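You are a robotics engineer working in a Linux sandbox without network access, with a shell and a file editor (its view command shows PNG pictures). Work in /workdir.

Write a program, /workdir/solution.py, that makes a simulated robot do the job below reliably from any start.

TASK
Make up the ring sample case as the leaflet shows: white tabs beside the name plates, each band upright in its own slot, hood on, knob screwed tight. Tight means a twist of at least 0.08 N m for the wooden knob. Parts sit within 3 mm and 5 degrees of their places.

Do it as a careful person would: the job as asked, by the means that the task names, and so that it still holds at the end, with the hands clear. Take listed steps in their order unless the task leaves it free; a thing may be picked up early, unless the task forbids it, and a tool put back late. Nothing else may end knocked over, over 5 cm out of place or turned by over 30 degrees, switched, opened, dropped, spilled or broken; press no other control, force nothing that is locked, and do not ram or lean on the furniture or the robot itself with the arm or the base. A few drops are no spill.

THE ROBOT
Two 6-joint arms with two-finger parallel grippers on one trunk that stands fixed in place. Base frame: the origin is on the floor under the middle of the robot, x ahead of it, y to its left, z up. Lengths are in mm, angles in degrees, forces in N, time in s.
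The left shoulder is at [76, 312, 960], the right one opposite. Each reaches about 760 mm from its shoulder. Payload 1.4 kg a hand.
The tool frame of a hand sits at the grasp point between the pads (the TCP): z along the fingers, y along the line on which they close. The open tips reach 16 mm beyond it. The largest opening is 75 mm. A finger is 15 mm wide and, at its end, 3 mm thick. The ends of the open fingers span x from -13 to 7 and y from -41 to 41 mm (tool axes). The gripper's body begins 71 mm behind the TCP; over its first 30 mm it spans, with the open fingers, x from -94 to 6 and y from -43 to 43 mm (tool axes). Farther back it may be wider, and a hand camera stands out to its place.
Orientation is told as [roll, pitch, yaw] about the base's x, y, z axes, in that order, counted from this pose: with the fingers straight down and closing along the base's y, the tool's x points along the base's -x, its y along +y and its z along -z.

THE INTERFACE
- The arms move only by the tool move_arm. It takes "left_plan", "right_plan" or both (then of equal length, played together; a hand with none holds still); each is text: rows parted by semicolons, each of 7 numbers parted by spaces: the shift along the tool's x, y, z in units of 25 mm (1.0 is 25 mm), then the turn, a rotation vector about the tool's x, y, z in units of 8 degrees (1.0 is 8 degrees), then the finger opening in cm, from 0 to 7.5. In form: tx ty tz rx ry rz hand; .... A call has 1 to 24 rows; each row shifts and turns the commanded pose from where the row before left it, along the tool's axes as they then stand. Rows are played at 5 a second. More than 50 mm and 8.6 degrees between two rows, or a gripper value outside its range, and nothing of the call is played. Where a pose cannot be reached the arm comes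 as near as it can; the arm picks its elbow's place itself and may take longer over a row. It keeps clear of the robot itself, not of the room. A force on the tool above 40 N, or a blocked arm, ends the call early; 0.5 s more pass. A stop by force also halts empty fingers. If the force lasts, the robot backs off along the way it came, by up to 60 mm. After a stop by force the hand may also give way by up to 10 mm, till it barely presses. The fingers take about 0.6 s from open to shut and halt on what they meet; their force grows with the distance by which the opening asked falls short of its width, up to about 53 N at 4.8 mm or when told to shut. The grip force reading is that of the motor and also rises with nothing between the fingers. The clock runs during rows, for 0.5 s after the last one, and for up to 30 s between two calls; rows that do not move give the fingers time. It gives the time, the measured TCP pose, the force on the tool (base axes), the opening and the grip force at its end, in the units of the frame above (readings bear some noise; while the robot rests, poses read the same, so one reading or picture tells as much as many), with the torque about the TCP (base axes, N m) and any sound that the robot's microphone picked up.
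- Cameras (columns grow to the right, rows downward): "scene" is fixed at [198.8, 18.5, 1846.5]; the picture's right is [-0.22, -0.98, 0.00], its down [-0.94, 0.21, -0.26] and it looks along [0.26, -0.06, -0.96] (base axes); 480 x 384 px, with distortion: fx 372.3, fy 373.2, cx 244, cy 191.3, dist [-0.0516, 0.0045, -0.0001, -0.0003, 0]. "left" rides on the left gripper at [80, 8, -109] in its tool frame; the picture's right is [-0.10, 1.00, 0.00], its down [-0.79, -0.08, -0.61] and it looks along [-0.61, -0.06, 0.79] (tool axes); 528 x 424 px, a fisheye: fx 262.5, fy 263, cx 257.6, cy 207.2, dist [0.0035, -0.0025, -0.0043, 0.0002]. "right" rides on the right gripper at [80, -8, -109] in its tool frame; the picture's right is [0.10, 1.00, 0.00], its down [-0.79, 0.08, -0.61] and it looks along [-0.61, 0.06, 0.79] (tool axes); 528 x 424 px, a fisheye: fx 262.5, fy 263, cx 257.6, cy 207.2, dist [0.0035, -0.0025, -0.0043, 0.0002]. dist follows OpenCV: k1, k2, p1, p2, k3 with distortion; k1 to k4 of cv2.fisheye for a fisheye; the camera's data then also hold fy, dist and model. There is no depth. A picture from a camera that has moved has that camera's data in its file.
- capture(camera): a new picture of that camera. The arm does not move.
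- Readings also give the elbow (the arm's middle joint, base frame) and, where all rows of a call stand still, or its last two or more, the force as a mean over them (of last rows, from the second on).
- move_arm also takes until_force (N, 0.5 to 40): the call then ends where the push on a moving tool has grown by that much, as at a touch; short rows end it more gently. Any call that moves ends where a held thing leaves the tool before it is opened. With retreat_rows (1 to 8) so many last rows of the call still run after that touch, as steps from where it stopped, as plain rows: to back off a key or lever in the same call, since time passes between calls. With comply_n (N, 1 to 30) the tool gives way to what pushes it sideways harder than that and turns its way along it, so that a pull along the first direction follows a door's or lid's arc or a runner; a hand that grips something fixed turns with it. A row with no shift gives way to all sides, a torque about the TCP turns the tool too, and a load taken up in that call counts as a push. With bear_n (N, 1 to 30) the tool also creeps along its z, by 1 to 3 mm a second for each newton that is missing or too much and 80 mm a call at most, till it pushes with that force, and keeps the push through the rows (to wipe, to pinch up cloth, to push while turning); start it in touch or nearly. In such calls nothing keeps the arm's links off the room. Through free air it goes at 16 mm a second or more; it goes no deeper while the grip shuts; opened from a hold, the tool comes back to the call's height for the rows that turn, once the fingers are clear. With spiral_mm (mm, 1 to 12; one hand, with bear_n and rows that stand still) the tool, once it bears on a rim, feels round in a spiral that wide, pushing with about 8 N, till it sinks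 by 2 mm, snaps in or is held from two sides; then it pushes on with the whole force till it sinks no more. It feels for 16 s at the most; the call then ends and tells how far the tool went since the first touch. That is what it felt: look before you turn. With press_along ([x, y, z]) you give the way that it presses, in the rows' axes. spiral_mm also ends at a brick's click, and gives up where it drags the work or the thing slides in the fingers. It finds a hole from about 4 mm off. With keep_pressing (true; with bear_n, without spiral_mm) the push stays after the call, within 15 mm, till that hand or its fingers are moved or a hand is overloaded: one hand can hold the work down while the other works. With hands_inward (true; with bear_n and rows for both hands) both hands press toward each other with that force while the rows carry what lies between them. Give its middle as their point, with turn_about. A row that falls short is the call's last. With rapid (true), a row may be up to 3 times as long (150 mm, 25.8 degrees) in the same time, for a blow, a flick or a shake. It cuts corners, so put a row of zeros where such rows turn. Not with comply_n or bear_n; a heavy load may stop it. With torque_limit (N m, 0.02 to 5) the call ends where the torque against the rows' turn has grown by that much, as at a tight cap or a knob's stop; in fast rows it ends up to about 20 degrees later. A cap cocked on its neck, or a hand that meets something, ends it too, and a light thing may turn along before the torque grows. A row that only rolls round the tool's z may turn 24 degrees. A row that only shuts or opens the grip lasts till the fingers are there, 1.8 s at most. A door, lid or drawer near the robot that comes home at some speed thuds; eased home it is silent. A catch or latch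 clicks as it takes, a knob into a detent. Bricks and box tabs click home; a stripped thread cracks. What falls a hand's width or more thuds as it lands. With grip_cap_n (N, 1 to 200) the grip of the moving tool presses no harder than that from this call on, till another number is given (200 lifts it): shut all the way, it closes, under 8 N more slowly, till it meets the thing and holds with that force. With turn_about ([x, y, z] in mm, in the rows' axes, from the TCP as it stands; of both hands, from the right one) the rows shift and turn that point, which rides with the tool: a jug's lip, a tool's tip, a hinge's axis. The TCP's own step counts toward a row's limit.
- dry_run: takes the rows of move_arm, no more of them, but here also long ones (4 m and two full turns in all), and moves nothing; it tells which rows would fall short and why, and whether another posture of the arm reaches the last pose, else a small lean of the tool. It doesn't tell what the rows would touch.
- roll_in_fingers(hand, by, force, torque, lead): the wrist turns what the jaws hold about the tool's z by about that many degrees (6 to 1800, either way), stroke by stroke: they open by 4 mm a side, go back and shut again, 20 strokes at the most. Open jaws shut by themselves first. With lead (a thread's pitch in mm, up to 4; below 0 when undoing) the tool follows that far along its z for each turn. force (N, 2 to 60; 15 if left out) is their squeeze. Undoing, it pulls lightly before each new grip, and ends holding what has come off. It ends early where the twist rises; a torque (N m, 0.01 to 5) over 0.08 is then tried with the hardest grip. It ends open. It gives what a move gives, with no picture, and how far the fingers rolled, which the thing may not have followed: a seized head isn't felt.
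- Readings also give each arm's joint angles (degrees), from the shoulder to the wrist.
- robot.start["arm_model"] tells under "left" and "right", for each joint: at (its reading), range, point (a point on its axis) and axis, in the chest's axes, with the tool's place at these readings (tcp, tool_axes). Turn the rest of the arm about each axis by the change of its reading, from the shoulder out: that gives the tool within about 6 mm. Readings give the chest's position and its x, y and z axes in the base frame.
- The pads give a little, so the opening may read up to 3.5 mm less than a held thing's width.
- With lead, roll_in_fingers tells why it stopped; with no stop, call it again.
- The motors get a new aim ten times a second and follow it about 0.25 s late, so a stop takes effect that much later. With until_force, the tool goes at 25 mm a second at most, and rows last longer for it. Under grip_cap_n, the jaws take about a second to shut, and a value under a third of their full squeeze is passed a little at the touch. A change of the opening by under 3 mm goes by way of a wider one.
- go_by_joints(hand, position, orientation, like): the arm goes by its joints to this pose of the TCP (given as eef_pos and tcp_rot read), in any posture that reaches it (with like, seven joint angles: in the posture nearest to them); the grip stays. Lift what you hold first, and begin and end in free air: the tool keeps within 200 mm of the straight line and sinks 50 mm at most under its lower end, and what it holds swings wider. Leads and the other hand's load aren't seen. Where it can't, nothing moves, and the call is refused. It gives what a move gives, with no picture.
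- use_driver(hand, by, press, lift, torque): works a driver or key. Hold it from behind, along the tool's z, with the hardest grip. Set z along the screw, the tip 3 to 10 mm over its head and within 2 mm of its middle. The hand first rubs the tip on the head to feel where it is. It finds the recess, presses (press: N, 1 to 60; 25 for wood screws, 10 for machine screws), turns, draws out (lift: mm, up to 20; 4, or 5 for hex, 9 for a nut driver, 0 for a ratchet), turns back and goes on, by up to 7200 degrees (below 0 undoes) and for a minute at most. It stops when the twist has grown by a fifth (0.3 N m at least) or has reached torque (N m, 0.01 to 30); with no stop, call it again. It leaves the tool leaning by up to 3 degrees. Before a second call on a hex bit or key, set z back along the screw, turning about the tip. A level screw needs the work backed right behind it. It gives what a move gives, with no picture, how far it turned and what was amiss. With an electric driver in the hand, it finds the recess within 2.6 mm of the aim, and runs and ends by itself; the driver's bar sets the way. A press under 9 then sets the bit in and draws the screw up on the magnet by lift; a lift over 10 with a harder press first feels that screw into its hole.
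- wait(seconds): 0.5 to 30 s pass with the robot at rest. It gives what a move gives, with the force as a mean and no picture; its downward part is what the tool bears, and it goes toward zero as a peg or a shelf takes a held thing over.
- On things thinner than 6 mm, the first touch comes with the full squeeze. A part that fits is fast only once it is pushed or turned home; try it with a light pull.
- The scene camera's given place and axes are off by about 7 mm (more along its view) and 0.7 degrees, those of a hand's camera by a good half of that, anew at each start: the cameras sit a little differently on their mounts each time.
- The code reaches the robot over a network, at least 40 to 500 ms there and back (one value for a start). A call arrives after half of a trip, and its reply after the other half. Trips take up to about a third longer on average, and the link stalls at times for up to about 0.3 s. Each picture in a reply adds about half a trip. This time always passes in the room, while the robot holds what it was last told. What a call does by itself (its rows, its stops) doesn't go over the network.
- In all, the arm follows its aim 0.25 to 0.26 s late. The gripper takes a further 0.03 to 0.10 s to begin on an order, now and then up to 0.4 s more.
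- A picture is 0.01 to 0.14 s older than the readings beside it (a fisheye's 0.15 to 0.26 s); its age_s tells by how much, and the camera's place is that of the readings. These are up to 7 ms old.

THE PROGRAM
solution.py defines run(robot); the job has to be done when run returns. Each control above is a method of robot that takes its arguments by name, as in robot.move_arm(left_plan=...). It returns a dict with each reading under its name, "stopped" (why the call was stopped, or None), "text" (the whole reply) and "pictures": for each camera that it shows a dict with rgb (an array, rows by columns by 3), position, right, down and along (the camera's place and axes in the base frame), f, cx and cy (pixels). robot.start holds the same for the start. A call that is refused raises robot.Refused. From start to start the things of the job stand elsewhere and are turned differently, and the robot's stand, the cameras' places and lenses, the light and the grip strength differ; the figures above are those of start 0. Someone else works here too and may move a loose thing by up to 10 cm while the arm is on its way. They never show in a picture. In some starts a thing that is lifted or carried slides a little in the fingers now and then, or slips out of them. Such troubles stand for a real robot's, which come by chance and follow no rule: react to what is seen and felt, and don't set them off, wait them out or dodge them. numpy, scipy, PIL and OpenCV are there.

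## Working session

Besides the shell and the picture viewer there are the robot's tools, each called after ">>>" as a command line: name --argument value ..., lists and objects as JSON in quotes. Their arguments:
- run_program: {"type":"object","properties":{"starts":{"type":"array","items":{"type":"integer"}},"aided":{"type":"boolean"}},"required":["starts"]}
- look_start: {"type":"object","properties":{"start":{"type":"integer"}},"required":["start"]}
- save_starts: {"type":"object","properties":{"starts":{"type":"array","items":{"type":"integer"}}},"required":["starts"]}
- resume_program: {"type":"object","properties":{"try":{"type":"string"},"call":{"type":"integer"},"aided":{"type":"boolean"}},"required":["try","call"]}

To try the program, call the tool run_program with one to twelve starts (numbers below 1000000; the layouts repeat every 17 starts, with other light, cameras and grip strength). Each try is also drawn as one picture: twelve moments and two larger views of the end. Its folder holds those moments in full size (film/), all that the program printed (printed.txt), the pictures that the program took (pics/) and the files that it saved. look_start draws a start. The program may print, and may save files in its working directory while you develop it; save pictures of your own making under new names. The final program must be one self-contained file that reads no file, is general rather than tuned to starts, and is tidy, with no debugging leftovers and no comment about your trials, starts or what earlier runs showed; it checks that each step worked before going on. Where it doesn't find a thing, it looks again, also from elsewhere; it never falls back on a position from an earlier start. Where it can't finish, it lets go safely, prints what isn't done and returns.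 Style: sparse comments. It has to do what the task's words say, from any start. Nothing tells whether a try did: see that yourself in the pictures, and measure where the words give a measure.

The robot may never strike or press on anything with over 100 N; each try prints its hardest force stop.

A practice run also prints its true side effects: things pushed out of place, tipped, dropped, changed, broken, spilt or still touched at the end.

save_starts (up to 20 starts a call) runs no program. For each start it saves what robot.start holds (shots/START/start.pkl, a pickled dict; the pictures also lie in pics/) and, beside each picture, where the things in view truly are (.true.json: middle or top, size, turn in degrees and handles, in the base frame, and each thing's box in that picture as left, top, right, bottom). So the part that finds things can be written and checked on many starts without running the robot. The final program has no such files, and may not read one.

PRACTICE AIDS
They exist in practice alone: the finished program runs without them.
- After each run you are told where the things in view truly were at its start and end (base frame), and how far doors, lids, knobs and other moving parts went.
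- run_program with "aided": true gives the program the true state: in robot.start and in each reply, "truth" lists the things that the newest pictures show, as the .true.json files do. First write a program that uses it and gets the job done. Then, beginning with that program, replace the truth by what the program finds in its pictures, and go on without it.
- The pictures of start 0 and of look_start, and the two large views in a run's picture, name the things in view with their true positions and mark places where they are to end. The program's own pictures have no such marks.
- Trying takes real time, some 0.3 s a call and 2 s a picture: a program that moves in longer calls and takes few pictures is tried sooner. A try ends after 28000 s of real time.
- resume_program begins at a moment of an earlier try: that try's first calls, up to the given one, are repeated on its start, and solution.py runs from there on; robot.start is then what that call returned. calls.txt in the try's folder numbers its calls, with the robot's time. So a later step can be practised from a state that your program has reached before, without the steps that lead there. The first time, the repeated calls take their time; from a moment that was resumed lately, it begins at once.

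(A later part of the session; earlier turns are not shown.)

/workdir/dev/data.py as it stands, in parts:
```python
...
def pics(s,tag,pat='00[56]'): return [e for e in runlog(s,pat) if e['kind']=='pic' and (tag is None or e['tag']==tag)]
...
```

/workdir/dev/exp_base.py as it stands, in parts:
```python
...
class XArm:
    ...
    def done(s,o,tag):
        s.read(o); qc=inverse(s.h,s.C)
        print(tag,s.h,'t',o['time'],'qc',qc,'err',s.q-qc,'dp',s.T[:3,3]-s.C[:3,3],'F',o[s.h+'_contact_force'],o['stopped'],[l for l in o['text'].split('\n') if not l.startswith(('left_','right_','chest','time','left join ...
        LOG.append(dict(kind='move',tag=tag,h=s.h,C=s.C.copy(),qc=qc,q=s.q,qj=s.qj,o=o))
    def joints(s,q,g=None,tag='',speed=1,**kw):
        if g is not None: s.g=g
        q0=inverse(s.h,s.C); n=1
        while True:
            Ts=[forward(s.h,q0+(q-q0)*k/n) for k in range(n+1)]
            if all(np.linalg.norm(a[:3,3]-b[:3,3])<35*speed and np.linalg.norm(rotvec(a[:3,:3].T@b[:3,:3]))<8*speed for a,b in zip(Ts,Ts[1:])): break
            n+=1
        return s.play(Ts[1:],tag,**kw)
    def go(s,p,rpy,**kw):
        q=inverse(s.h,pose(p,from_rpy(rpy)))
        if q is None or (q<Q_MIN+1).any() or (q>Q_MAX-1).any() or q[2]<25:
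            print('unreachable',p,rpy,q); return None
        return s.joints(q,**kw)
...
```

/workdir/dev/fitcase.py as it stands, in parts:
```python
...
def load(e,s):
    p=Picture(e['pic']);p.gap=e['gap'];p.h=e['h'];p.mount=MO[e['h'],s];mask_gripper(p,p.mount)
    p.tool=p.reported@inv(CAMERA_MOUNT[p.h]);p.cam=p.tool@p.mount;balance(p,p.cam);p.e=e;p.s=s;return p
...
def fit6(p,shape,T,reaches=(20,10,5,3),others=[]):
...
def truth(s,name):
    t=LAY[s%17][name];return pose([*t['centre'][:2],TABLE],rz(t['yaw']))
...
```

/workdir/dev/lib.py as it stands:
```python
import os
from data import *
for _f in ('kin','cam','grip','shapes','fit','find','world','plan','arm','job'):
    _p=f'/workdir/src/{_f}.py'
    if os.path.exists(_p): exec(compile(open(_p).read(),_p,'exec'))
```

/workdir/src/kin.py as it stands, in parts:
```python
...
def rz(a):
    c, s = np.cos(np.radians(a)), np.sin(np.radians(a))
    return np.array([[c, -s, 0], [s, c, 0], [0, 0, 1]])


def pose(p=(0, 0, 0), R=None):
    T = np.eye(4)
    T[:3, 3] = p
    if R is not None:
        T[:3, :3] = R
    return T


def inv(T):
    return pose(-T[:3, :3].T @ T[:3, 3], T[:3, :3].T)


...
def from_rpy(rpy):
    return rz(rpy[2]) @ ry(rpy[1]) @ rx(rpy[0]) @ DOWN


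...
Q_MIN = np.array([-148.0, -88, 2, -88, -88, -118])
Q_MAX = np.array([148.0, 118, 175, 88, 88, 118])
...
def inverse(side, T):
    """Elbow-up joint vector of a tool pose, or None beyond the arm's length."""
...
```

```bash
cd /workdir; cat > dev/e4.py <<'E'
def main(robot):
    import contextlib
    with contextlib.redirect_stdout(open('out.txt','w')):
        main2(robot)
def main2(robot):
    L=XArm(robot,'left');R=XArm(robot,'right')
    TR={t['name']:t for t in robot.start['truth']}
    case=TR['wooden case base']; c=np.array(case['centre'])
    rng=np.random.default_rng(int(c[0]))
    park={'left':np.array([45,0,100,75,0,0.]),'right':np.array([-45,0,100,75,0,0.])}
    L.joints(park['left']);R.joints(park['right'])
    def snap(A,tag):
        A.done(robot.wait(seconds=1.5),'wait'); A.snap(tag)
    for A,s in ((L,1),(R,-1)):
        A.go([290,s*80,980],[0,-10,-s*15],g=0)
        q0=inverse(A.h,pose(c+[20,-s*20,60],from_rpy([0,-10,-s*40])))
        A.joints(q0); snap(A,'c')
        if s==1:
          for j in range(6):
            for d in ((3,1.5,0,-1.5,-3,-1.5,0) if j<3 else (8,4,0,-4,-8,-4,0)):
                A.joints(q0+d*np.eye(6)[j],speed=.4); snap(A,'j%d'%j)
        n=0
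        for k in range(400):
            yaw=-s*40+rng.uniform(-110,110)
            p=c+[rng.uniform(-50,50),rng.uniform(-50,50),rng.uniform(55,110)]+25*rz(yaw)[:,0]
            r=[rng.uniform(-12,12),rng.uniform(-25,10),yaw]
            q=inverse(A.h,pose(p,from_rpy(r)))
            if q is None or (q<Q_MIN+3).any() or (q>Q_MAX-3).any() or q[2]<30: continue
            A.joints(q); snap(A,'case'); n+=1
            if n==24: break
        for p,r in [([290,s*80,980],[0,-10,-s*15]),([300,s*200,900],[0,0,-s*50]),([400,s*250,900],[0,0,-s*90]),([500,s*200,900],[0,0,-s*110])]:
            if A.go(p,r): snap(A,'far')
        A.joints(park[A.h],g=7.5); snap(A,'open')
        A.joints(park[A.h]*[.2,1,1,1,1,1],g=7.5); snap(A,'open')
E
cat src/kin.py dev/exp_base.py dev/e4.py > solution.py
```

```text
(no output)
```

>>> run_program --starts '[22,25,17]' --aided true

```text
start 22: the program ran to its end; ended at 430 s after 316 calls; force stops 0; side effects: none; picture: runs/007_start22/film.png
truly, at the start (base frame, mm): wooden case base middle [351.0, 24.0, 750.0], turned 156.0 degrees; blue velvet bar middle [296.0, 236.0, 750.0], turned -84.0 degrees; rose gold name plate middle [562.0, -208.0, 760.0], turned -86.0 degrees; narrow rose gold band middle [455.0, 241.0, 756.0], turned -87.0 degrees; medium rose gold band middle [536.0, 303.0, 756.0], turned -87.0 degrees; wide rose gold band middle [500.0, 185.0, 756.0], turned -87.0 degrees; red velvet bar middle [544.0, 377.0, 750.0], turned 165.0 degrees; yellow gold name plate middle [555.0, -112.0, 760.0], turned -86.0 degrees; narrow yellow gold band middle [542.0, 188.0, 756.0], turned -87.0 degrees; medium yellow gold band middle [497.0, 243.0, 756.0], turned -87.0 degrees; wide yellow gold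 band middle [452.0, 299.0, 756.0], turned -87.0 degrees; green velvet bar middle [390.0, 296.0, 750.0], turned -79.0 degrees; white gold name plate middle [559.0, -160.0, 760.0], turned -86.0 degrees; narrow white gold band middle [494.0, 301.0, 756.0], turned -87.0 degrees; medium white gold band middle [458.0, 183.0, 756.0], turned -87.0 degrees; wide white gold band middle [539.0, 245.0, 756.0], turned -87.0 degrees
truly, at the end (base frame, mm): wooden case base middle [351.0, 24.0, 750.0], turned 156.0 degrees; blue velvet bar middle [296.0, 236.0, 750.0], turned -84.0 degrees; rose gold name plate middle [562.0, -208.0, 760.0], turned -86.0 degrees; narrow rose gold band middle [455.0, 241.0, 756.0], turned -87.0 degrees; medium rose gold band middle [536.0, 303.0, 756.0], turned -87.0 degrees; wide rose gold band middle [500.0, 185.0, 756.0], turned -87.0 degrees; red velvet bar middle [544.0, 377.0, 750.0], turned 165.0 degrees; yellow gold name plate middle [555.0, -112.0, 760.0], turned -86.0 degrees; narrow yellow gold band middle [542.0, 188.0, 756.0], turned -87.0 degrees; medium yellow gold band middle [497.0, 243.0, 756.0], turned -87.0 degrees; wide yellow gold band middle [452.0, 299.0, 756.0], turned -87.0 degrees; green velvet bar middle [390.0, 296.0, 750.0], turned -79.0 degrees; white gold name plate middle [559.0, -160.0, 760.0], turned -86.0 degrees; narrow white gold band middle [494.0, 301.0, 756.0], turned -87.0 degrees; medium white gold band middle [458.0, 183.0, 756.0], turned -87.0 degrees; wide white gold band middle [539.0, 245.0, 756.0], turned -87.0 degrees

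start 25: the program crashed; ended at 274 s after 224 calls; force stops 0; side effects: none; picture: runs/007_start25/film.png
truly, at the start (base frame, mm): wooden case base middle [395.0, 105.0, 750.0], turned 74.0 degrees; blue velvet bar middle [383.0, 442.0, 750.0], turned -88.0 degrees; rose gold name plate middle [525.0, -198.0, 760.0], turned -94.0 degrees; medium rose gold band middle [571.0, 421.0, 756.0], turned -86.0 degrees; wide rose gold band middle [537.0, 302.0, 756.0], turned -86.0 degrees; red velvet bar middle [297.0, 443.0, 750.0], turned 72.0 degrees; yellow gold name plate middle [532.0, -102.0, 760.0], turned -94.0 degrees; medium yellow gold band middle [533.0, 360.0, 756.0], turned -86.0 degrees; wide yellow gold band middle [487.0, 415.0, 756.0], turned -86.0 degrees; green velvet bar middle [381.0, 302.0, 750.0], turned -96.0 degrees; white gold name plate middle [528.0, -150.0, 760.0], turned -94.0 degrees; medium white gold band middle [495.0, 299.0, 756.0], turned -86.0 degrees; wide white gold band middle [575.0, 363.0, 756.0], turned -86.0 degrees; clear hood middle [367.0, -161.0, 768.0], turned 83.0 degrees; wooden knob middle [548.0, 22.0, 752.0], turned 18.0 degrees; slotted strip middle [528.0, -150.0, 747.0], turned -94.0 degrees
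truly, at the end (base frame, mm): wooden case base middle [395.0, 105.0, 750.0], turned 74.0 degrees; blue velvet bar middle [383.0, 442.0, 750.0], turned -88.0 degrees; rose gold name plate middle [525.0, -198.0, 760.0], turned -94.0 degrees; wide rose gold band middle [537.0, 302.0, 756.0], turned -86.0 degrees; red velvet bar middle [297.0, 443.0, 750.0], turned 72.0 degrees; yellow gold name plate middle [532.0, -102.0, 760.0], turned -94.0 degrees; wide yellow gold band middle [487.0, 415.0, 756.0], turned -86.0 degrees; green velvet bar middle [381.0, 302.0, 750.0], turned -96.0 degrees; white gold name plate middle [528.0, -150.0, 760.0], turned -94.0 degrees; medium white gold band middle [495.0, 299.0, 756.0], turned -86.0 degrees; wide white gold band middle [575.0, 363.0, 756.0], turned -86.0 degrees; clear hood middle [367.0, -161.0, 768.0], turned 83.0 degrees; wooden knob middle [548.0, 22.0, 752.0], turned 18.0 degrees; black drying rack middle [533.0, 360.0, 747.0], turned -86.0 degrees; slotted strip middle [528.0, -150.0, 747.0], turned -94.0 degrees; pink box middle [358.0, -410.0, 752.0], turned -96.0 degrees
Traceback (most recent call last):
  File "solution.py", line 173, in run
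    try: main(robot)
         ~~~~^^^^^^^
  File "solution.py", line 178, in main
    main2(robot)
    ~~~~~^^^^^^^
  File "solution.py", line 191, in main2
    A.joints(q0); snap(A,'c')
    ~~~~~~~~^^^^
  File "solution.py", line 160, in joints
    Ts=[forward(s.h,q0+(q-q0)*k/n) for k in range(n+1)]
                        ~^~~
TypeError: unsupported operand type(s) for -: 'NoneType' and 'float'

start 17: the program crashed; ended at 7 s after 3 calls; force stops 0; side effects: none; picture: runs/007_start17/film.png
truly, at the start (base frame, mm): wooden case base middle [467.0, 6.0, 750.0], turned -86.0 degrees; blue velvet bar middle [401.0, 269.0, 750.0], turned -102.0 degrees; rose gold name plate middle [579.0, -316.0, 760.0], turned -91.0 degrees; medium rose gold band middle [601.0, 366.0, 756.0], turned -100.0 degrees; wide rose gold band middle [539.0, 259.0, 756.0], turned -100.0 degrees; red velvet bar middle [342.0, 375.0, 750.0], turned -89.0 degrees; yellow gold name plate middle [581.0, -220.0, 760.0], turned -91.0 degrees; medium yellow gold band middle [550.0, 316.0, 756.0], turned -100.0 degrees; wide yellow gold band middle [518.0, 380.0, 756.0], turned -100.0 degrees; green velvet bar middle [750.0, 341.0, 750.0], turned 106.0 degrees; white gold name plate middle [580.0, -268.0, 760.0], turned -91.0 degrees; medium white gold band middle [498.0, 266.0, 756.0], turned -100.0 degrees; wide white gold band middle [591.0, 309.0, 756.0], turned -100.0 degrees; clear hood middle [430.0, -240.0, 768.0], turned -104.0 degrees; wooden knob middle [560.0, -156.0, 752.0], turned -70.0 degrees; pink box middle [408.0, -510.0, 752.0], turned -96.0 degrees
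truly, at the end (base frame, mm): wooden case base middle [467.0, 6.0, 750.0], turned -86.0 degrees; blue velvet bar middle [401.0, 269.0, 750.0], turned -102.0 degrees; rose gold name plate middle [579.0, -316.0, 760.0], turned -91.0 degrees; wide rose gold band middle [539.0, 259.0, 756.0], turned -100.0 degrees; red velvet bar middle [342.0, 375.0, 750.0], turned -89.0 degrees; yellow gold name plate middle [581.0, -220.0, 760.0], turned -91.0 degrees; wide yellow gold band middle [518.0, 380.0, 756.0], turned -100.0 degrees; green velvet bar middle [750.0, 341.0, 750.0], turned 106.0 degrees; white gold name plate middle [580.0, -268.0, 760.0], turned -91.0 degrees; wide white gold band middle [591.0, 309.0, 756.0], turned -100.0 degrees; clear hood middle [430.0, -240.0, 768.0], turned -104.0 degrees; wooden knob middle [560.0, -156.0, 752.0], turned -70.0 degrees; pink box middle [408.0, -510.0, 752.0], turned -96.0 degrees; teal box middle [498.0, -490.0, 752.0], turned -87.0 degrees; mailer left inner wall middle [437.0, -637.0, 741.0], turned to 0.0 degrees (shut 90.0, open 0.0); mailer left front ear middle [364.0, -699.0, 741.0], turned to -0.0 degrees (shut 90.0, open 0.0)
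truly, parts that move: mailer left inner wall turns from 90 (shut) to 0 (open) degrees: 0 at the start, 0 to 0 on the way, 0 at the end; mailer left front ear turns from 90 (shut) to 0 (open) degrees: -0 at the start, -0 to -0 on the way, -0 at the end
Traceback (most recent call last):
  File "solution.py", line 173, in run
    try: main(robot)
         ~~~~^^^^^^^
  File "solution.py", line 178, in main
    main2(robot)
    ~~~~~^^^^^^^
  File "solution.py", line 191, in main2
    A.joints(q0); snap(A,'c')
    ~~~~~~~~^^^^
  File "solution.py", line 160, in joints
    Ts=[forward(s.h,q0+(q-q0)*k/n) for k in range(n+1)]
                        ~^~~
TypeError: unsupported operand type(s) for -: 'NoneType' and 'float'
```

```bash
cd /workdir/dev; cat > fit7.py <<'E'
from fitcase import *
import fitcase
V=np.array([100,86,12,90,75,-42,80.5,16,47.5,-81.3,-49.8,2.6]);S=case(V);D=[]
for s in (22,25,17):
    for e in pics(s,None,'007'):
        if e['tag']=='open': continue
        p=load(e,s);T0=inv(p.cam)@truth(s,'wooden case base');best=None
        for d in [(0,0),(12,0),(-12,0),(0,12),(0,-12),(15,15),(-15,15),(15,-15),(-15,-15)]:
            T,m,q=fit6(p,S,T0@pose([*d,0]),(20,10,5,3,3))
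            if best is None or q>best[2]: best=T,m,q
            if q>.58: break
        T,m,q=best
        D.append(dict(s=s,h=p.h,T=T,q=q,n=len(m.points),tool=e['T'],rep=p.reported,mount=p.mount,tag=e['tag'],qc=e['qc'],qr=e['q']))
pickle.dump(D,open('fits7.pkl','wb'))
E
export OMP_NUM_THREADS=1; time python3 fit7.py; cat > an2.py <<'E'
from fitcase import *
D=pickle.load(open('fits7.pkl','rb'))
for s in (22,25,17):
  for h in('left','right'):
    m=np.array([(inv(d['tool'])@d['rep'])[:3,3] for d in D if d['s']==s and d['h']==h]);print(s,h,m.mean(0),m.std(0))
for d in D:
    if d['s']!=22 or d['tag'][0]!='j': continue
    h=d['h'];Tt=truth(22,'wooden case base')@inv(d['T'])@inv(d['mount'])
    qt=inverse(h,Tt);qr=d['qr'];j=int(d['tag'][1])
    print(j,'%.2f c %.1f r %.2f'%(d['q'],d['qc'][j],qr[j]),'dq',(qt-qr).round(2))
E
python3 an2.py
```

```text
22 left [  81.08    7.69 -109.9 ] [0.47 0.59 0.19]
22 right [  79.91   -8.02 -110.22] [0.27 0.23 0.17]
25 left [  80.98    8.05 -109.81] [0.42 0.5  0.18]
25 right nan nan
17 left nan nan
17 right nan nan
0 0.53 c -40.5 r -40.60 dq [ 0.79  0.03 -0.1   1.77  0.11  1.67]
0 0.53 c -42.0 r -41.73 dq [ 0.99 -0.06  0.04  1.65  0.12  1.75]
0 0.57 c -43.5 r -43.32 dq [ 1.   -0.07  0.16  1.55  0.14  1.72]
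0 0.58 c -45.0 r -44.77 dq [ 1.01 -0.16  0.33  1.44  0.14  1.77]
0 0.59 c -46.5 r -46.26 dq [ 0.98 -0.14  0.4   1.36  0.24  1.76]
0 0.59 c -45.0 r -45.21 dq [ 0.65 -0.16  0.37  1.37  0.15  1.82]
0 0.58 c -43.5 r -43.63 dq [ 0.7  -0.13  0.22  1.52  0.16  1.79]
1 0.59 c 45.7 r 44.72 dq [ 0.68 -0.08  0.17  1.5   0.29  1.75]
1 0.60 c 44.2 r 44.66 dq [ 0.69 -0.05  0.33  1.33  0.17  1.78]
1 0.59 c 42.7 r 44.52 dq [0.65 0.01 0.26 1.45 0.26 1.79]
1 0.58 c 41.2 r 42.83 dq [0.68 0.02 0.24 1.44 0.18 1.7 ]
1 0.59 c 39.7 r 41.37 dq [0.69 0.01 0.23 1.49 0.19 1.82]
1 0.60 c 41.2 r 41.43 dq [ 0.77 -0.03  0.17  1.55  0.07  1.74]
1 0.59 c 42.7 r 41.48 dq [ 0.69 -0.06  0.06  1.6   0.17  1.72]
2 0.55 c 87.3 r 86.95 dq [ 0.76 -0.16  0.2   1.49  0.2   1.72]
2 0.55 c 85.8 r 86.59 dq [ 0.8  -0.18  0.27  1.45  0.12  1.72]
2 0.58 c 84.3 r 85.00 dq [ 0.79 -0.11  0.19  1.52  0.14  1.73]
2 0.60 c 82.8 r 83.40 dq [ 0.73 -0.08  0.22  1.52  0.14  1.79]
2 0.63 c 81.3 r 81.82 dq [ 0.75 -0.11  0.18  1.53  0.2   1.81]
2 0.61 c 82.8 r 82.70 dq [ 0.78 -0.01  0.07  1.6   0.19  1.75]
2 0.60 c 84.3 r 83.54 dq [ 0.72 -0.11  0.23  1.46  0.23  1.71]
3 0.55 c 51.0 r 50.23 dq [ 0.77 -0.02 -0.07  1.64  0.23  1.76]
3 0.55 c 47.0 r 47.68 dq [ 0.75  0.04 -0.11  1.75  0.22  1.71]
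3 0.58 c 43.0 r 43.83 dq [ 0.71 -0.05  0.08  1.62  0.22  1.74]
3 0.60 c 39.0 r 39.41 dq [ 0.73 -0.09  0.15  1.67  0.1   1.65]
3 0.60 c 35.0 r 35.92 dq [0.72 0.02 0.11 1.57 0.06 1.62]
3 0.60 c 39.0 r 37.81 dq [0.77 0.03 0.03 1.64 0.13 1.75]
3 0.59 c 43.0 r 42.18 dq [0.82 0.04 0.01 1.62 0.12 1.72]
4 0.58 c 8.6 r 7.95 dq [0.75 0.02 0.   1.6  0.04 1.74]
4 0.58 c 4.6 r 4.94 dq [ 0.79 -0.13  0.22  1.49  0.2   1.74]
4 0.59 c 0.6 r 0.91 dq [ 0.76 -0.11  0.24  1.43  0.3   1.8 ]
4 0.59 c -3.4 r -2.68 dq [ 0.85 -0.08  0.17  1.54  0.22  1.69]
4 0.60 c -7.4 r -6.89 dq [ 0.8   0.09 -0.04  1.75  0.36  1.7 ]
4 0.59 c -3.4 r -3.90 dq [ 0.83 -0.05  0.15  1.51  0.11  1.7 ]
4 0.59 c 0.6 r -0.19 dq [ 0.72 -0.1   0.2   1.51  0.11  1.74]
5 0.61 c 11.4 r 10.81 dq [ 0.8  -0.06  0.15  1.48  0.02  1.64]
5 0.61 c 7.4 r 8.12 dq [ 0.75 -0.02  0.09  1.57  0.07  1.73]
5 0.60 c 3.4 r 4.03 dq [ 0.82 -0.07  0.2   1.42  0.03  1.73]
5 0.59 c -0.6 r -0.00 dq [ 0.74 -0.03  0.13  1.54  0.1   1.74]
5 0.55 c -4.6 r -3.97 dq [ 0.85 -0.07  0.15  1.53 -0.01  1.73]
5 0.55 c -0.6 r -1.01 dq [ 0.82 -0.06  0.18  1.51 -0.    1.56]
5 0.58 c 3.4 r 2.62 dq [ 0.8  -0.1   0.24  1.47  0.09  1.69]
real	0m22.292s
user	0m21.774s
sys	0m0.664s
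/workdir/dev/an2.py:5: RuntimeWarning: Mean of empty slice.
  m=np.array([(inv(d['tool'])@d['rep'])[:3,3] for d in D if d['s']==s and d['h']==h]);print(s,h,m.mean(0),m.std(0))
numpy/_core/_methods.py:144: RuntimeWarning: invalid value encountered in scalar divide
  ret = ret.dtype.type(ret / rcount)
numpy/_core/_methods.py:222: RuntimeWarning: Degrees of freedom <= 0 for slice
  ret = _var(a, axis=axis, dtype=dtype, out=out, ddof=ddof,
numpy/_core/_methods.py:180: RuntimeWarning: invalid value encountered in divide
  arrmean = um.true_divide(arrmean, div, out=arrmean,
numpy/_core/_methods.py:214: RuntimeWarning: invalid value encountered in scalar divide
  ret = ret.dtype.type(ret / rcount)
```

```bash
cd /workdir && ls && ls src dev runs && cat src/kin.py
```

```text
dev
pics
runs
shots
solution.py
src
start0
dev:
a.png
an1.py
an2.py
b.png
casefits.pkl
data.py
e2.py
e3.py
e4.py
exp_base.py
fing.py
fit7.py
fitcase.py
fits7.pkl
k1.py
layouts.json
layouts.py
lib.py
m0.png
m1.png
mm.py
mont.py
mounts.pkl
s0.png

runs:
002_start1
003_start0
004_start0
005_start17
005_start18
005_start19
005_start20
005_start21
005_start22
006_start23
006_start24
006_start25
006_start26
006_start27
006_start28
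006_start29
006_start30
006_start31
006_start32
006_start33
007_start17
007_start22
007_start25

src:
cam.py
grip.py
kin.py
shapes.py
import cv2
import numpy as np
from scipy import ndimage, optimize
from scipy.spatial.transform import Rotation


# ---------------------------------------------------------------- geometry

def rot(axis, degrees):
    axis = np.asarray(axis, float)
    return cv2.Rodrigues(axis / np.linalg.norm(axis) * np.radians(degrees))[0]


def rx(a):
    c, s = np.cos(np.radians(a)), np.sin(np.radians(a))
    return np.array([[1, 0, 0], [0, c, -s], [0, s, c]])


def ry(a):
    c, s = np.cos(np.radians(a)), np.sin(np.radians(a))
    return np.array([[c, 0, s], [0, 1, 0], [-s, 0, c]])


def rz(a):
    c, s = np.cos(np.radians(a)), np.sin(np.radians(a))
    return np.array([[c, -s, 0], [s, c, 0], [0, 0, 1]])


def pose(p=(0, 0, 0), R=None):
    T = np.eye(4)
    T[:3, 3] = p
    if R is not None:
        T[:3, :3] = R
    return T


def inv(T):
    return pose(-T[:3, :3].T @ T[:3, 3], T[:3, :3].T)


def apply(T, points):
    return np.asarray(points, float) @ T[:3, :3].T + T[:3, 3]


def rotvec(R):
    return Rotation.from_matrix(R).as_rotvec(degrees=True)


def from_rotvec(v):
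    return cv2.Rodrigues(np.radians(np.asarray(v, float)))[0]


def wrap(a):
    return (a + 180.0) % 360.0 - 180.0


def heading(T):
    return np.degrees(np.arctan2(T[1, 0], T[0, 0]))


def shifted(T, d):
    return pose(T[:3, 3] + d, T[:3, :3])


def blend(A, B, t):
    R = A[:3, :3] @ from_rotvec(t * rotvec(A[:3, :3].T @ B[:3, :3]))
    return pose(A[:3, 3] + t * (B[:3, 3] - A[:3, 3]), R)


DOWN = np.diag([-1.0, 1.0, -1.0])
UP = np.array([0.0, 0.0, 1.0])


def from_rpy(rpy):
    return rz(rpy[2]) @ ry(rpy[1]) @ rx(rpy[0]) @ DOWN


def to_rpy(R):
    return Rotation.from_matrix(R @ DOWN).as_euler("xyz", degrees=True)


# -------------------------------------------------------------- kinematics
# Joint vectors here have the same sense on both arms: slew, shoulder, elbow,
# wrist pitch, wrist lean, wrist roll.

SHOULDER = {"left": np.array([60.0, 300.0, 960.0]), "right": np.array([60.0, -300.0, 960.0])}
JOINT_SIGN = {"left": np.array([-1, 1, 1, 1, 1, 1]), "right": np.array([1, 1, 1, 1, -1, -1])}
JOINT_ZERO = np.array([0, 0, 0, 0, 90, 0])
Q_MIN = np.array([-148.0, -88, 2, -88, -88, -118])
Q_MAX = np.array([148.0, 118, 175, 88, 88, 118])
UPPER_ARM, FOREARM, WRIST = 264.0, float(np.hypot(245, 60)), 74.0
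FOREARM_BEND = float(np.degrees(np.arctan2(60, 245)))
WRIST_TO_TCP = np.array([-44.0, 0.0, -166.3])


def chain(side, q):
    """Tool pose, and a point on the axis and the axis of each joint."""
    R0 = rz(q[0])
    p1 = SHOULDER[side] + 20 * R0[:, 0]
    p2 = p1 + UPPER_ARM * (R0 @ ry(q[1]))[:, 2]
    p3 = p2 + FOREARM * (R0 @ ry(q[1] + q[2] - FOREARM_BEND))[:, 2]
    R3 = R0 @ ry(q[1] + q[2] + q[3] - 180)
    p4 = p3 - WRIST * R3[:, 2]
    R5 = R3 @ rx(q[4]) @ rz(q[5])
    points = np.array([SHOULDER[side], p1, p2, p3, p4, p4])
    axes = np.array([UP, R0[:, 1], R0[:, 1], R0[:, 1], R3[:, 0], R5[:, 2]])
    return pose(p4 + R5 @ WRIST_TO_TCP, R5 @ DOWN), points, axes


def forward(side, q):
    return chain(side, q)[0]


def inverse(side, T):
    """Elbow-up joint vector of a tool pose, or None beyond the arm's length."""
    R5 = T[:3, :3] @ DOWN
    w = T[:3, 3] - R5 @ WRIST_TO_TCP - SHOULDER[side]
    slew = np.degrees(np.arctan2(w[1], w[0]))
    M = rz(-slew) @ R5
    lean = np.degrees(np.arcsin(np.clip(-M[1, 2], -1, 1)))
    pitch = np.arctan2(M[0, 2], M[2, 2])
    roll = np.degrees(np.arctan2(M[1, 0], M[1, 1]))
    r = np.hypot(w[0], w[1]) - 20 + WRIST * np.sin(pitch)
    h = w[2] + WRIST * np.cos(pitch)
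    c = (r * r + h * h - UPPER_ARM ** 2 - FOREARM ** 2) / (2 * UPPER_ARM * FOREARM)
    if abs(c) > 1:
        return None
    bend = np.arccos(c)
    shoulder = np.degrees(np.arctan2(r, h) - np.arctan2(FOREARM * np.sin(bend), UPPER_ARM + FOREARM * c))
    elbow = np.degrees(bend) + FOREARM_BEND
    return np.array([slew, shoulder, elbow, np.degrees(pitch) + 180 - shoulder - elbow, lean, roll])
```

```bash
cd /workdir && cat src/cam.py src/grip.py src/shapes.py
```

```text
# ---------------------------------------------------------------- pictures

class Picture:
    """One camera frame with its lens model; `reported` is the camera pose that came with it."""

    def __init__(self, data):
        self.rgb = np.asarray(data["rgb"], np.float32)
        self.height, self.width = self.rgb.shape[:2]
        self.focal = np.array([data["f"], data.get("fy", data["f"])], float)
        self.centre = np.array([data["cx"], data["cy"]], float)
        self.dist = np.append(np.asarray(data.get("dist", []), float), np.zeros(5))
        self.fisheye = data.get("model") == "fisheye"
        u, _, vt = np.linalg.svd(np.array([data["right"], data["down"], data["along"]], float).T)
        self.reported = pose(data["position"], u @ vt)
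        self.usable = np.zeros((self.height, self.width), np.uint8)
        self.usable[3:-3, 3:-3] = 1
        if self.fisheye:
            v, u = np.indices(self.usable.shape)
            self.usable[np.hypot(u - self.centre[0], v - self.centre[1]) > 1.02 * self.focal[0]] = 0

    def _radial(self, r):
        k, r2 = self.dist, r * r
        if self.fisheye:
            return 1 + r2 * (k[0] + r2 * (k[1] + r2 * (k[2] + r2 * k[3])))
        return 1 + r2 * (k[0] + r2 * k[1])

    def project(self, P):
        """Pixels of points given in the camera's frame."""
        P = np.asarray(P, float)
        side = np.maximum(np.hypot(P[..., 0], P[..., 1]), 1e-9)
        angle = np.arctan2(side, P[..., 2])
        r = angle if self.fisheye else np.tan(np.minimum(angle, 1.4))
        r = r * self._radial(np.minimum(r, 1.6))
        return P[..., :2] * (r / side)[..., None] * self.focal + self.centre

    def rays(self, pixels):
        xy = (np.asarray(pixels, float) - self.centre) / self.focal
        seen = np.maximum(np.linalg.norm(xy, axis=-1), 1e-9)
        r = seen
        for _ in range(5):
            r = seen / self._radial(np.minimum(r, 1.6))
        angle = r if self.fisheye else np.arctan(r)
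        return np.concatenate([xy * (np.sin(angle) / seen)[..., None], np.cos(angle)[..., None]], -1)

    def sample(self, pixels, image=None, how=cv2.INTER_LINEAR):
        image = self.rgb if image is None else image
        pixels = np.asarray(pixels, np.float32)
        flat = pixels.reshape(-1, 2)
        grid = np.pad(flat, ((0, 512 - len(flat) % 512), (0, 0))).reshape(-1, 512, 2)
        values = cv2.remap(image, grid, None, how, borderMode=cv2.BORDER_REPLICATE)
        return values.reshape((-1,) + image.shape[2:])[:len(flat)].reshape(pixels.shape[:-1] + image.shape[2:])

    def sees(self, pixels):
        return self.sample(pixels, self.usable, cv2.INTER_NEAREST) > 0

    def profiles(self, pixels, normals, reach):
        """Colours across edges, at half-pixel steps up to `reach` pixels to either side."""
        steps = np.arange(-2 * reach, 2 * reach + 1) / 2.0
        along = normals[:, ::-1] * [1, -1]
        grid = pixels[:, None, None] + steps[:, None, None] * normals[:, None, None] \
            + np.array([-1.2, 0, 1.2])[:, None] * along[:, None, None]
        return steps, self.sample(grid, how=cv2.INTER_CUBIC).mean(2)


def peaks(steps, response, count):
    """Offsets and heights of the strongest local maxima in each row."""
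    a, b, c = response[:, :-2], response[:, 1:-1], response[:, 2:]
    height = np.where((b > a) & (b >= c), b, 0)
    best = np.argsort(-height, axis=1)[:, :count]
    a, b, c, height = (np.take_along_axis(v, best, 1) for v in (a, b, c, height))
    fine = np.clip(0.5 * (a - c) / np.minimum(a - 2 * b + c, -1e-6), -0.5, 0.5)
    return steps[best + 1] + fine * (steps[1] - steps[0]), height


def slope(profile):
    return 2 * ndimage.gaussian_filter1d(profile, 1.4, axis=1, order=1, mode="nearest")


def twist(x):
    return pose(x[:3], from_rotvec(x[3:]))


def edge_geometry(picture, P, tangents):
    """Pixels and unit normals of edge points, and the normal's pixel shift per mm of the point."""
    pixels = picture.project(P)
    J = np.stack([picture.project(P + 0.05 * e) - pixels for e in np.eye(3)], -1) / 0.05
    t = np.einsum("nij,nj->ni", J, tangents)
    normals = t[:, ::-1] * [1, -1] / np.maximum(np.linalg.norm(t, axis=1), 1e-9)[:, None]
    return pixels, normals, np.einsum("ni,nij->nj", normals, J)


# ----------------------------------------------------------------- gripper
# Outline of a finger as its camera sees it: tool x, distance from the pad, tool z.

FINGER_OUTLINE = np.array([[-48.65, 2.16, -33.53], [-17.1, -0.03, 1.02], [-3, -0.03, 16.81], [7.89, -0.03, 12.55],
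                           [7.89, 1.75, 12.55], [8.41, 6.31, -14.62], [7.79, 22.47, -51.63]])
CAMERA_MOUNT = {"left": pose([80, 8, -110], from_rotvec([-28.42, -31.35, 91.79])),
                "right": pose([80, -8, -110], from_rotvec([-30.54, -27.70, 81.13]))}


def finger_edges(gap, outline=FINGER_OUTLINE):
    points, tangents = [], []
    for side in (1, -1):
        corners = (outline + [0, gap / 2, 0]) * [1, side, 1]
        for k, count in enumerate((11, 4, 2, 1, 6, 13)):
            if k > 2 or gap > 28:
                t = (np.arange(count)[:, None] + 1) / (count + 1)
                points.append(corners[k] + t * (corners[k + 1] - corners[k]))
                tangents.append(np.tile(side * (corners[k + 1] - corners[k]), (count, 1)))
    return np.vstack(points), np.vstack(tangents)


def finger_matches(picture, mount, reach, outline=FINGER_OUTLINE):
    points, tangents = finger_edges(picture.gap, outline)
    P = apply(inv(mount), points)
    pixels, normals, J = edge_geometry(picture, P, tangents @ mount[:3, :3])
    steps, profile = picture.profiles(pixels, normals, reach)
    green = profile[..., 1]
    dark = np.median(picture.sample(pixels - 6 * normals)[:, 1])
    from_finger = np.roll(green, 4, axis=1) < 1.6 * dark + 10
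    offset, height = peaks(steps, slope(green) * (0.1 + from_finger), 1)
    near = np.abs(steps - offset) < 1.3
    offset, height = peaks(steps, np.where(near, slope(green), -1.0), 1)
    return pixels, normals, np.hstack([J, np.radians(np.cross(P, J))]), offset[:, 0], height[:, 0]


def find_mount(side, pictures):
    """Where the camera sits on the hand, from the fingers' outline in its pictures."""
    mount = CAMERA_MOUNT[side]
    for span, step, width in ((9, 1.5, 3.0), (2, 0.5, 1.5)):
        line = np.arange(-span, span + 0.1, step)
        shifts = np.stack(np.meshgrid(line, line, 2 * line), -1).reshape(-1, 3)
        score = 0
        for picture in pictures:
            points, tangents = finger_edges(picture.gap)
            P = apply(inv(mount), points)
            normals = edge_geometry(picture, P, tangents @ mount[:3, :3])[1]
            pixels = picture.project(P - shifts[:, None])
            green = np.log(picture.rgb[..., 1] + 10)
            inside = picture.sample(pixels - width * normals, green)
            contrast = picture.sample(pixels + width * normals, green) - inside
            score = score + np.clip(contrast, -0.3, 0.6).sum(1)
        mount = mount @ pose(shifts[np.argmax(score)])
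    stiffness = np.diag(1 / np.array([3, 3, 7, 0.25, 0.25, 0.25]) ** 2)
    for scale in (2, 1, 0.5, 0.4, 0.4):
        away = inv(CAMERA_MOUNT[side]) @ mount
        H, g = stiffness.copy(), -stiffness @ np.append(away[:3, 3], rotvec(away[:3, :3]))
        for picture in pictures:
            _, _, J, offset, height = finger_matches(picture, mount, 5)
            weight = 2 * (height > 3) / (1 + (offset / scale) ** 2) ** 2
            H += J.T @ (J * weight[:, None])
            g -= J.T @ (offset * weight)
        mount = mount @ twist(np.linalg.solve(H, g))
    return mount


def corners(lo, hi):
    return np.array([[x, y, z] for x in (lo[0], hi[0]) for y in (lo[1], hi[1]) for z in (lo[2], hi[2])], float)


def mask_gripper(picture, mount):
    finger = np.vstack([FINGER_OUTLINE, [[8, 29, -62], [8, 29, -76], [8, 1, -76], [-90, 2, -62], [-90, 29, -62]]])
    parts = [(finger + [0, picture.gap / 2, 0]) * [1, side, 1] for side in (1, -1)]
    parts += [corners((-94, y, -130), (8, y + 16, -57)) for y in range(-48, 48, 16)]
    mask = np.zeros_like(picture.usable)
    for part in parts:
        pixels = np.round(picture.project(apply(inv(mount), part))).astype(np.int32)
        cv2.fillConvexPoly(mask, cv2.convexHull(pixels), 1)
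    picture.usable[cv2.dilate(mask, np.ones((5, 5), np.uint8)) > 0] = 0


# ------------------------------------------------------------------ shapes
# Each part's frame has its origin under its middle. Colours hold for pictures
# that are balanced on the table's colour.

COLOURS = {"table": (100, 122, 96), "unknown": (100, 100, 100), "deck": (205, 160, 95), "walnut": (92, 66, 48),
           "green": (14, 72, 44), "red": (125, 24, 34), "blue": (22, 36, 110), "tab": (215, 212, 192),
           "rack": (62, 62, 60), "strip": (170, 120, 70), "rose": (205, 130, 95), "yellow": (185, 145, 35),
           "white": (170, 170, 160), "hollow": (8, 10, 10), "slot": (60, 42, 25), "paper": (205, 200, 180)}
PAINT = {name: k for k, name in enumerate(COLOURS)}
PALETTE = np.array(list(COLOURS.values()), float)
SIDE_SHADE = 0.6


class Block:
    """A box with pockets (x0, x1, y0, y1, floor height, floor colour, wall colour) in its top."""

    def __init__(self, lo, hi, colour, pockets=(), edges="all"):
        self.lo, self.hi = np.array(lo, float), np.array(hi, float)
        self.colour, self.pockets, self.edges = colour, pockets, edges

    def segments(self):
        def loop(x0, x1, y0, y1, z):
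            c = [(x0, y0, z), (x1, y0, z), (x1, y1, z), (x0, y1, z)]
            return [(c[k], c[(k + 1) % 4]) for k in range(4)]

        if not self.edges:
            return []
        top, foot = (loop(self.lo[0], self.hi[0], self.lo[1], self.hi[1], z) for z in (self.hi[2], self.lo[2]))
        rims = [s for pocket in self.pockets for s in loop(*pocket[:4], self.hi[2])]
        if self.edges == "top":
            return top + rims
        return top + rims + foot + [(a[0], b[0]) for a, b in zip(top, foot)]

    def cast(self, origin, rays):
        """Distance, colour index and shading of where each ray meets the block."""
        a, b = (self.lo - origin) / rays, (self.hi - origin) / rays
        enter = np.minimum(a, b)
        distance = enter.max(1)
        distance[(distance > np.maximum(a, b).min(1)) | (distance < 0)] = np.inf
        level = enter.argmax(1) == 2
        paint = np.full(len(rays), PAINT[self.colour])
        on_top = np.flatnonzero(level & np.isfinite(distance))
        x, y = (origin[:2] + distance[on_top, None] * rays[on_top, :2]).T
        for x0, x1, y0, y1, floor, floor_colour, wall_colour in self.pockets:
            k = on_top[(x > x0) & (x < x1) & (y > y0) & (y < y1)]
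            leave = np.maximum(([x0, y0, floor] - origin) / rays[k], ([x1, y1, self.hi[2]] - origin) / rays[k])
            distance[k], level[k] = leave.min(1), leave.argmin(1) == 2
            paint[k] = np.where(level[k], PAINT[floor_colour], PAINT[wall_colour])
        return distance, paint, np.where(level, 1.0, SIDE_SHADE)


class Shape:
    def __init__(self, blocks, spacing=4.0, counts=None):
        self.blocks = blocks
        self.lo, self.hi = np.min([b.lo for b in blocks], 0), np.max([b.hi for b in blocks], 0)
        segments = np.array([s for b in blocks for s in b.segments()], float).reshape(-1, 2, 3)
        self.counts = counts or [max(1, round(np.linalg.norm(b - a) / spacing) - 1) for a, b in segments]
        t = np.concatenate([np.zeros(0)] + [(np.arange(n) + 1) / (n + 1) for n in self.counts])
        self.segment = np.repeat(np.arange(len(segments)), self.counts)
        self.tangents = (segments[:, 1] - segments[:, 0])[self.segment]
        self.points = segments[self.segment, 0] + t[:, None] * self.tangents


def cast(bodies, rays):
    """Distance, colour index and colour along rays, for (shape, pose in the camera's frame) pairs."""
    distance = np.full(len(rays), np.inf)
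    paint, shade = np.zeros(len(rays), int), np.ones(len(rays))
    for shape, T in bodies:
        middle = apply(T, (shape.lo + shape.hi) / 2)
        near = np.flatnonzero(middle @ middle - (rays @ middle) ** 2 < np.sum((shape.hi - shape.lo) ** 2) / 4)
        if not len(near):
            continue
        origin, local = inv(T)[:3, 3], rays[near] @ T[:3, :3] + 1e-12
        for block in shape.blocks:
            d, p, s = block.cast(origin, local)
            nearer = d < distance[near]
            k = near[nearer]
            distance[k], paint[k], shade[k] = d[nearer], p[nearer], s[nearer]
    return distance, paint, PALETTE[paint] * shade[:, None]


def balance(picture, camera):
    """Scale the picture's channels so that the table has its standard colour."""
    x, y = np.meshgrid(np.arange(200, 720, 8.0), np.arange(-480, 560, 8.0))
    pixels = picture.project(apply(inv(camera), np.stack([x, y, 0 * x + TABLE], -1).reshape(-1, 3)))
    colours = picture.sample(pixels[picture.sees(pixels)])
    r, g, b = np.log(colours + 1).T
    like = (g - r > 0.04) & (g - r < 0.55) & (g - b > 0.02) & (g - b < 0.6) & (2 * g - r - b > 0.27) & (g > 3.4)
    if like.sum() < 30:
        return False
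    colours = colours[like]
    lit = colours[colours[:, 1] >= np.percentile(colours[:, 1], 35)]
    picture.rgb = picture.rgb * (PALETTE[0] / np.median(lit, 0)).astype(np.float32)
    return True


class Matches:
    """Edge points of one body with the places where the picture may show each of them."""

    def __init__(self, points, normals, pixels, offsets, quality, segment):
        self.points, self.normals, self.pixels = points, normals, pixels
        self.offsets, self.quality, self.segment = offsets, quality, segment

    def residuals(self, picture, T, scale):
        """Pixel misses, their weights, the points in the camera's frame and the misses' gradients."""
        P = apply(T, self.points)
        pixels = picture.project(P)
        J = np.stack([((picture.project(P + 0.05 * e) - pixels) * self.normals).sum(1) for e in np.eye(3)], 1) / 0.05
        miss = self.offsets - ((pixels - self.pixels) * self.normals).sum(1)[:, None]
        weight = self.quality / (1 + (miss / scale) ** 2) ** 2
        best = np.arange(len(P)), weight.argmax(1)
        return miss[best], weight[best], P, J


def match_edges(picture, shape, T, bodies, reach):
    P = apply(T, shape.points)
    pixels, normals, _ = edge_geometry(picture, P, shape.tangents @ T[:3, :3].T)
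    k = np.flatnonzero(picture.sees(pixels + 2 * normals) & picture.sees(pixels - 2 * normals))
    length = np.linalg.norm(P[k], axis=1)
    k = k[cast(bodies, P[k] / length[:, None])[0] > length - 1.0]
    beside = pixels[k] + np.array([-2.4, -0.4, 0.4, 2.4])[:, None, None] * normals[k]
    _, paint, colour = cast(bodies, picture.rays(beside.reshape(-1, 2)))
    paint, colour = paint.reshape(4, -1), colour.reshape(4, -1, 3)
    step = colour[2] - colour[1]
    size = np.linalg.norm(step, axis=1)
    crowding = np.maximum(*(((colour[j + 1] - colour[j]) * step).sum(1) for j in (0, 2))) / np.maximum(size, 1) ** 2
    keep = (size > 30) & (crowding < 0.4) & (paint != PAINT["unknown"]).all(0)
    k, step, size, crease = k[keep], step[keep], size[keep], (paint[1] == paint[2])[keep]
    if not len(k):
        return None
    steps, profile = picture.profiles(pixels[k], normals[k], reach)
    change = slope(profile)
    along = np.einsum("nsc,nc->ns", change, step / size[:, None])
    strength = np.linalg.norm(change, axis=2)
    offsets, height = peaks(steps, strength * np.clip(2.5 * along / (strength + 1e-6) - 0.7, 0, 1), 3)
    quality = np.clip(height / (0.12 * size[:, None] + 3), 0, 1) ** 2 * np.where(crease, 0.5, 1.0)[:, None]
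    return Matches(shape.points[k], normals[k], pixels[k], offsets, quality, shape.segment[k])


TABLE = 740.0
```

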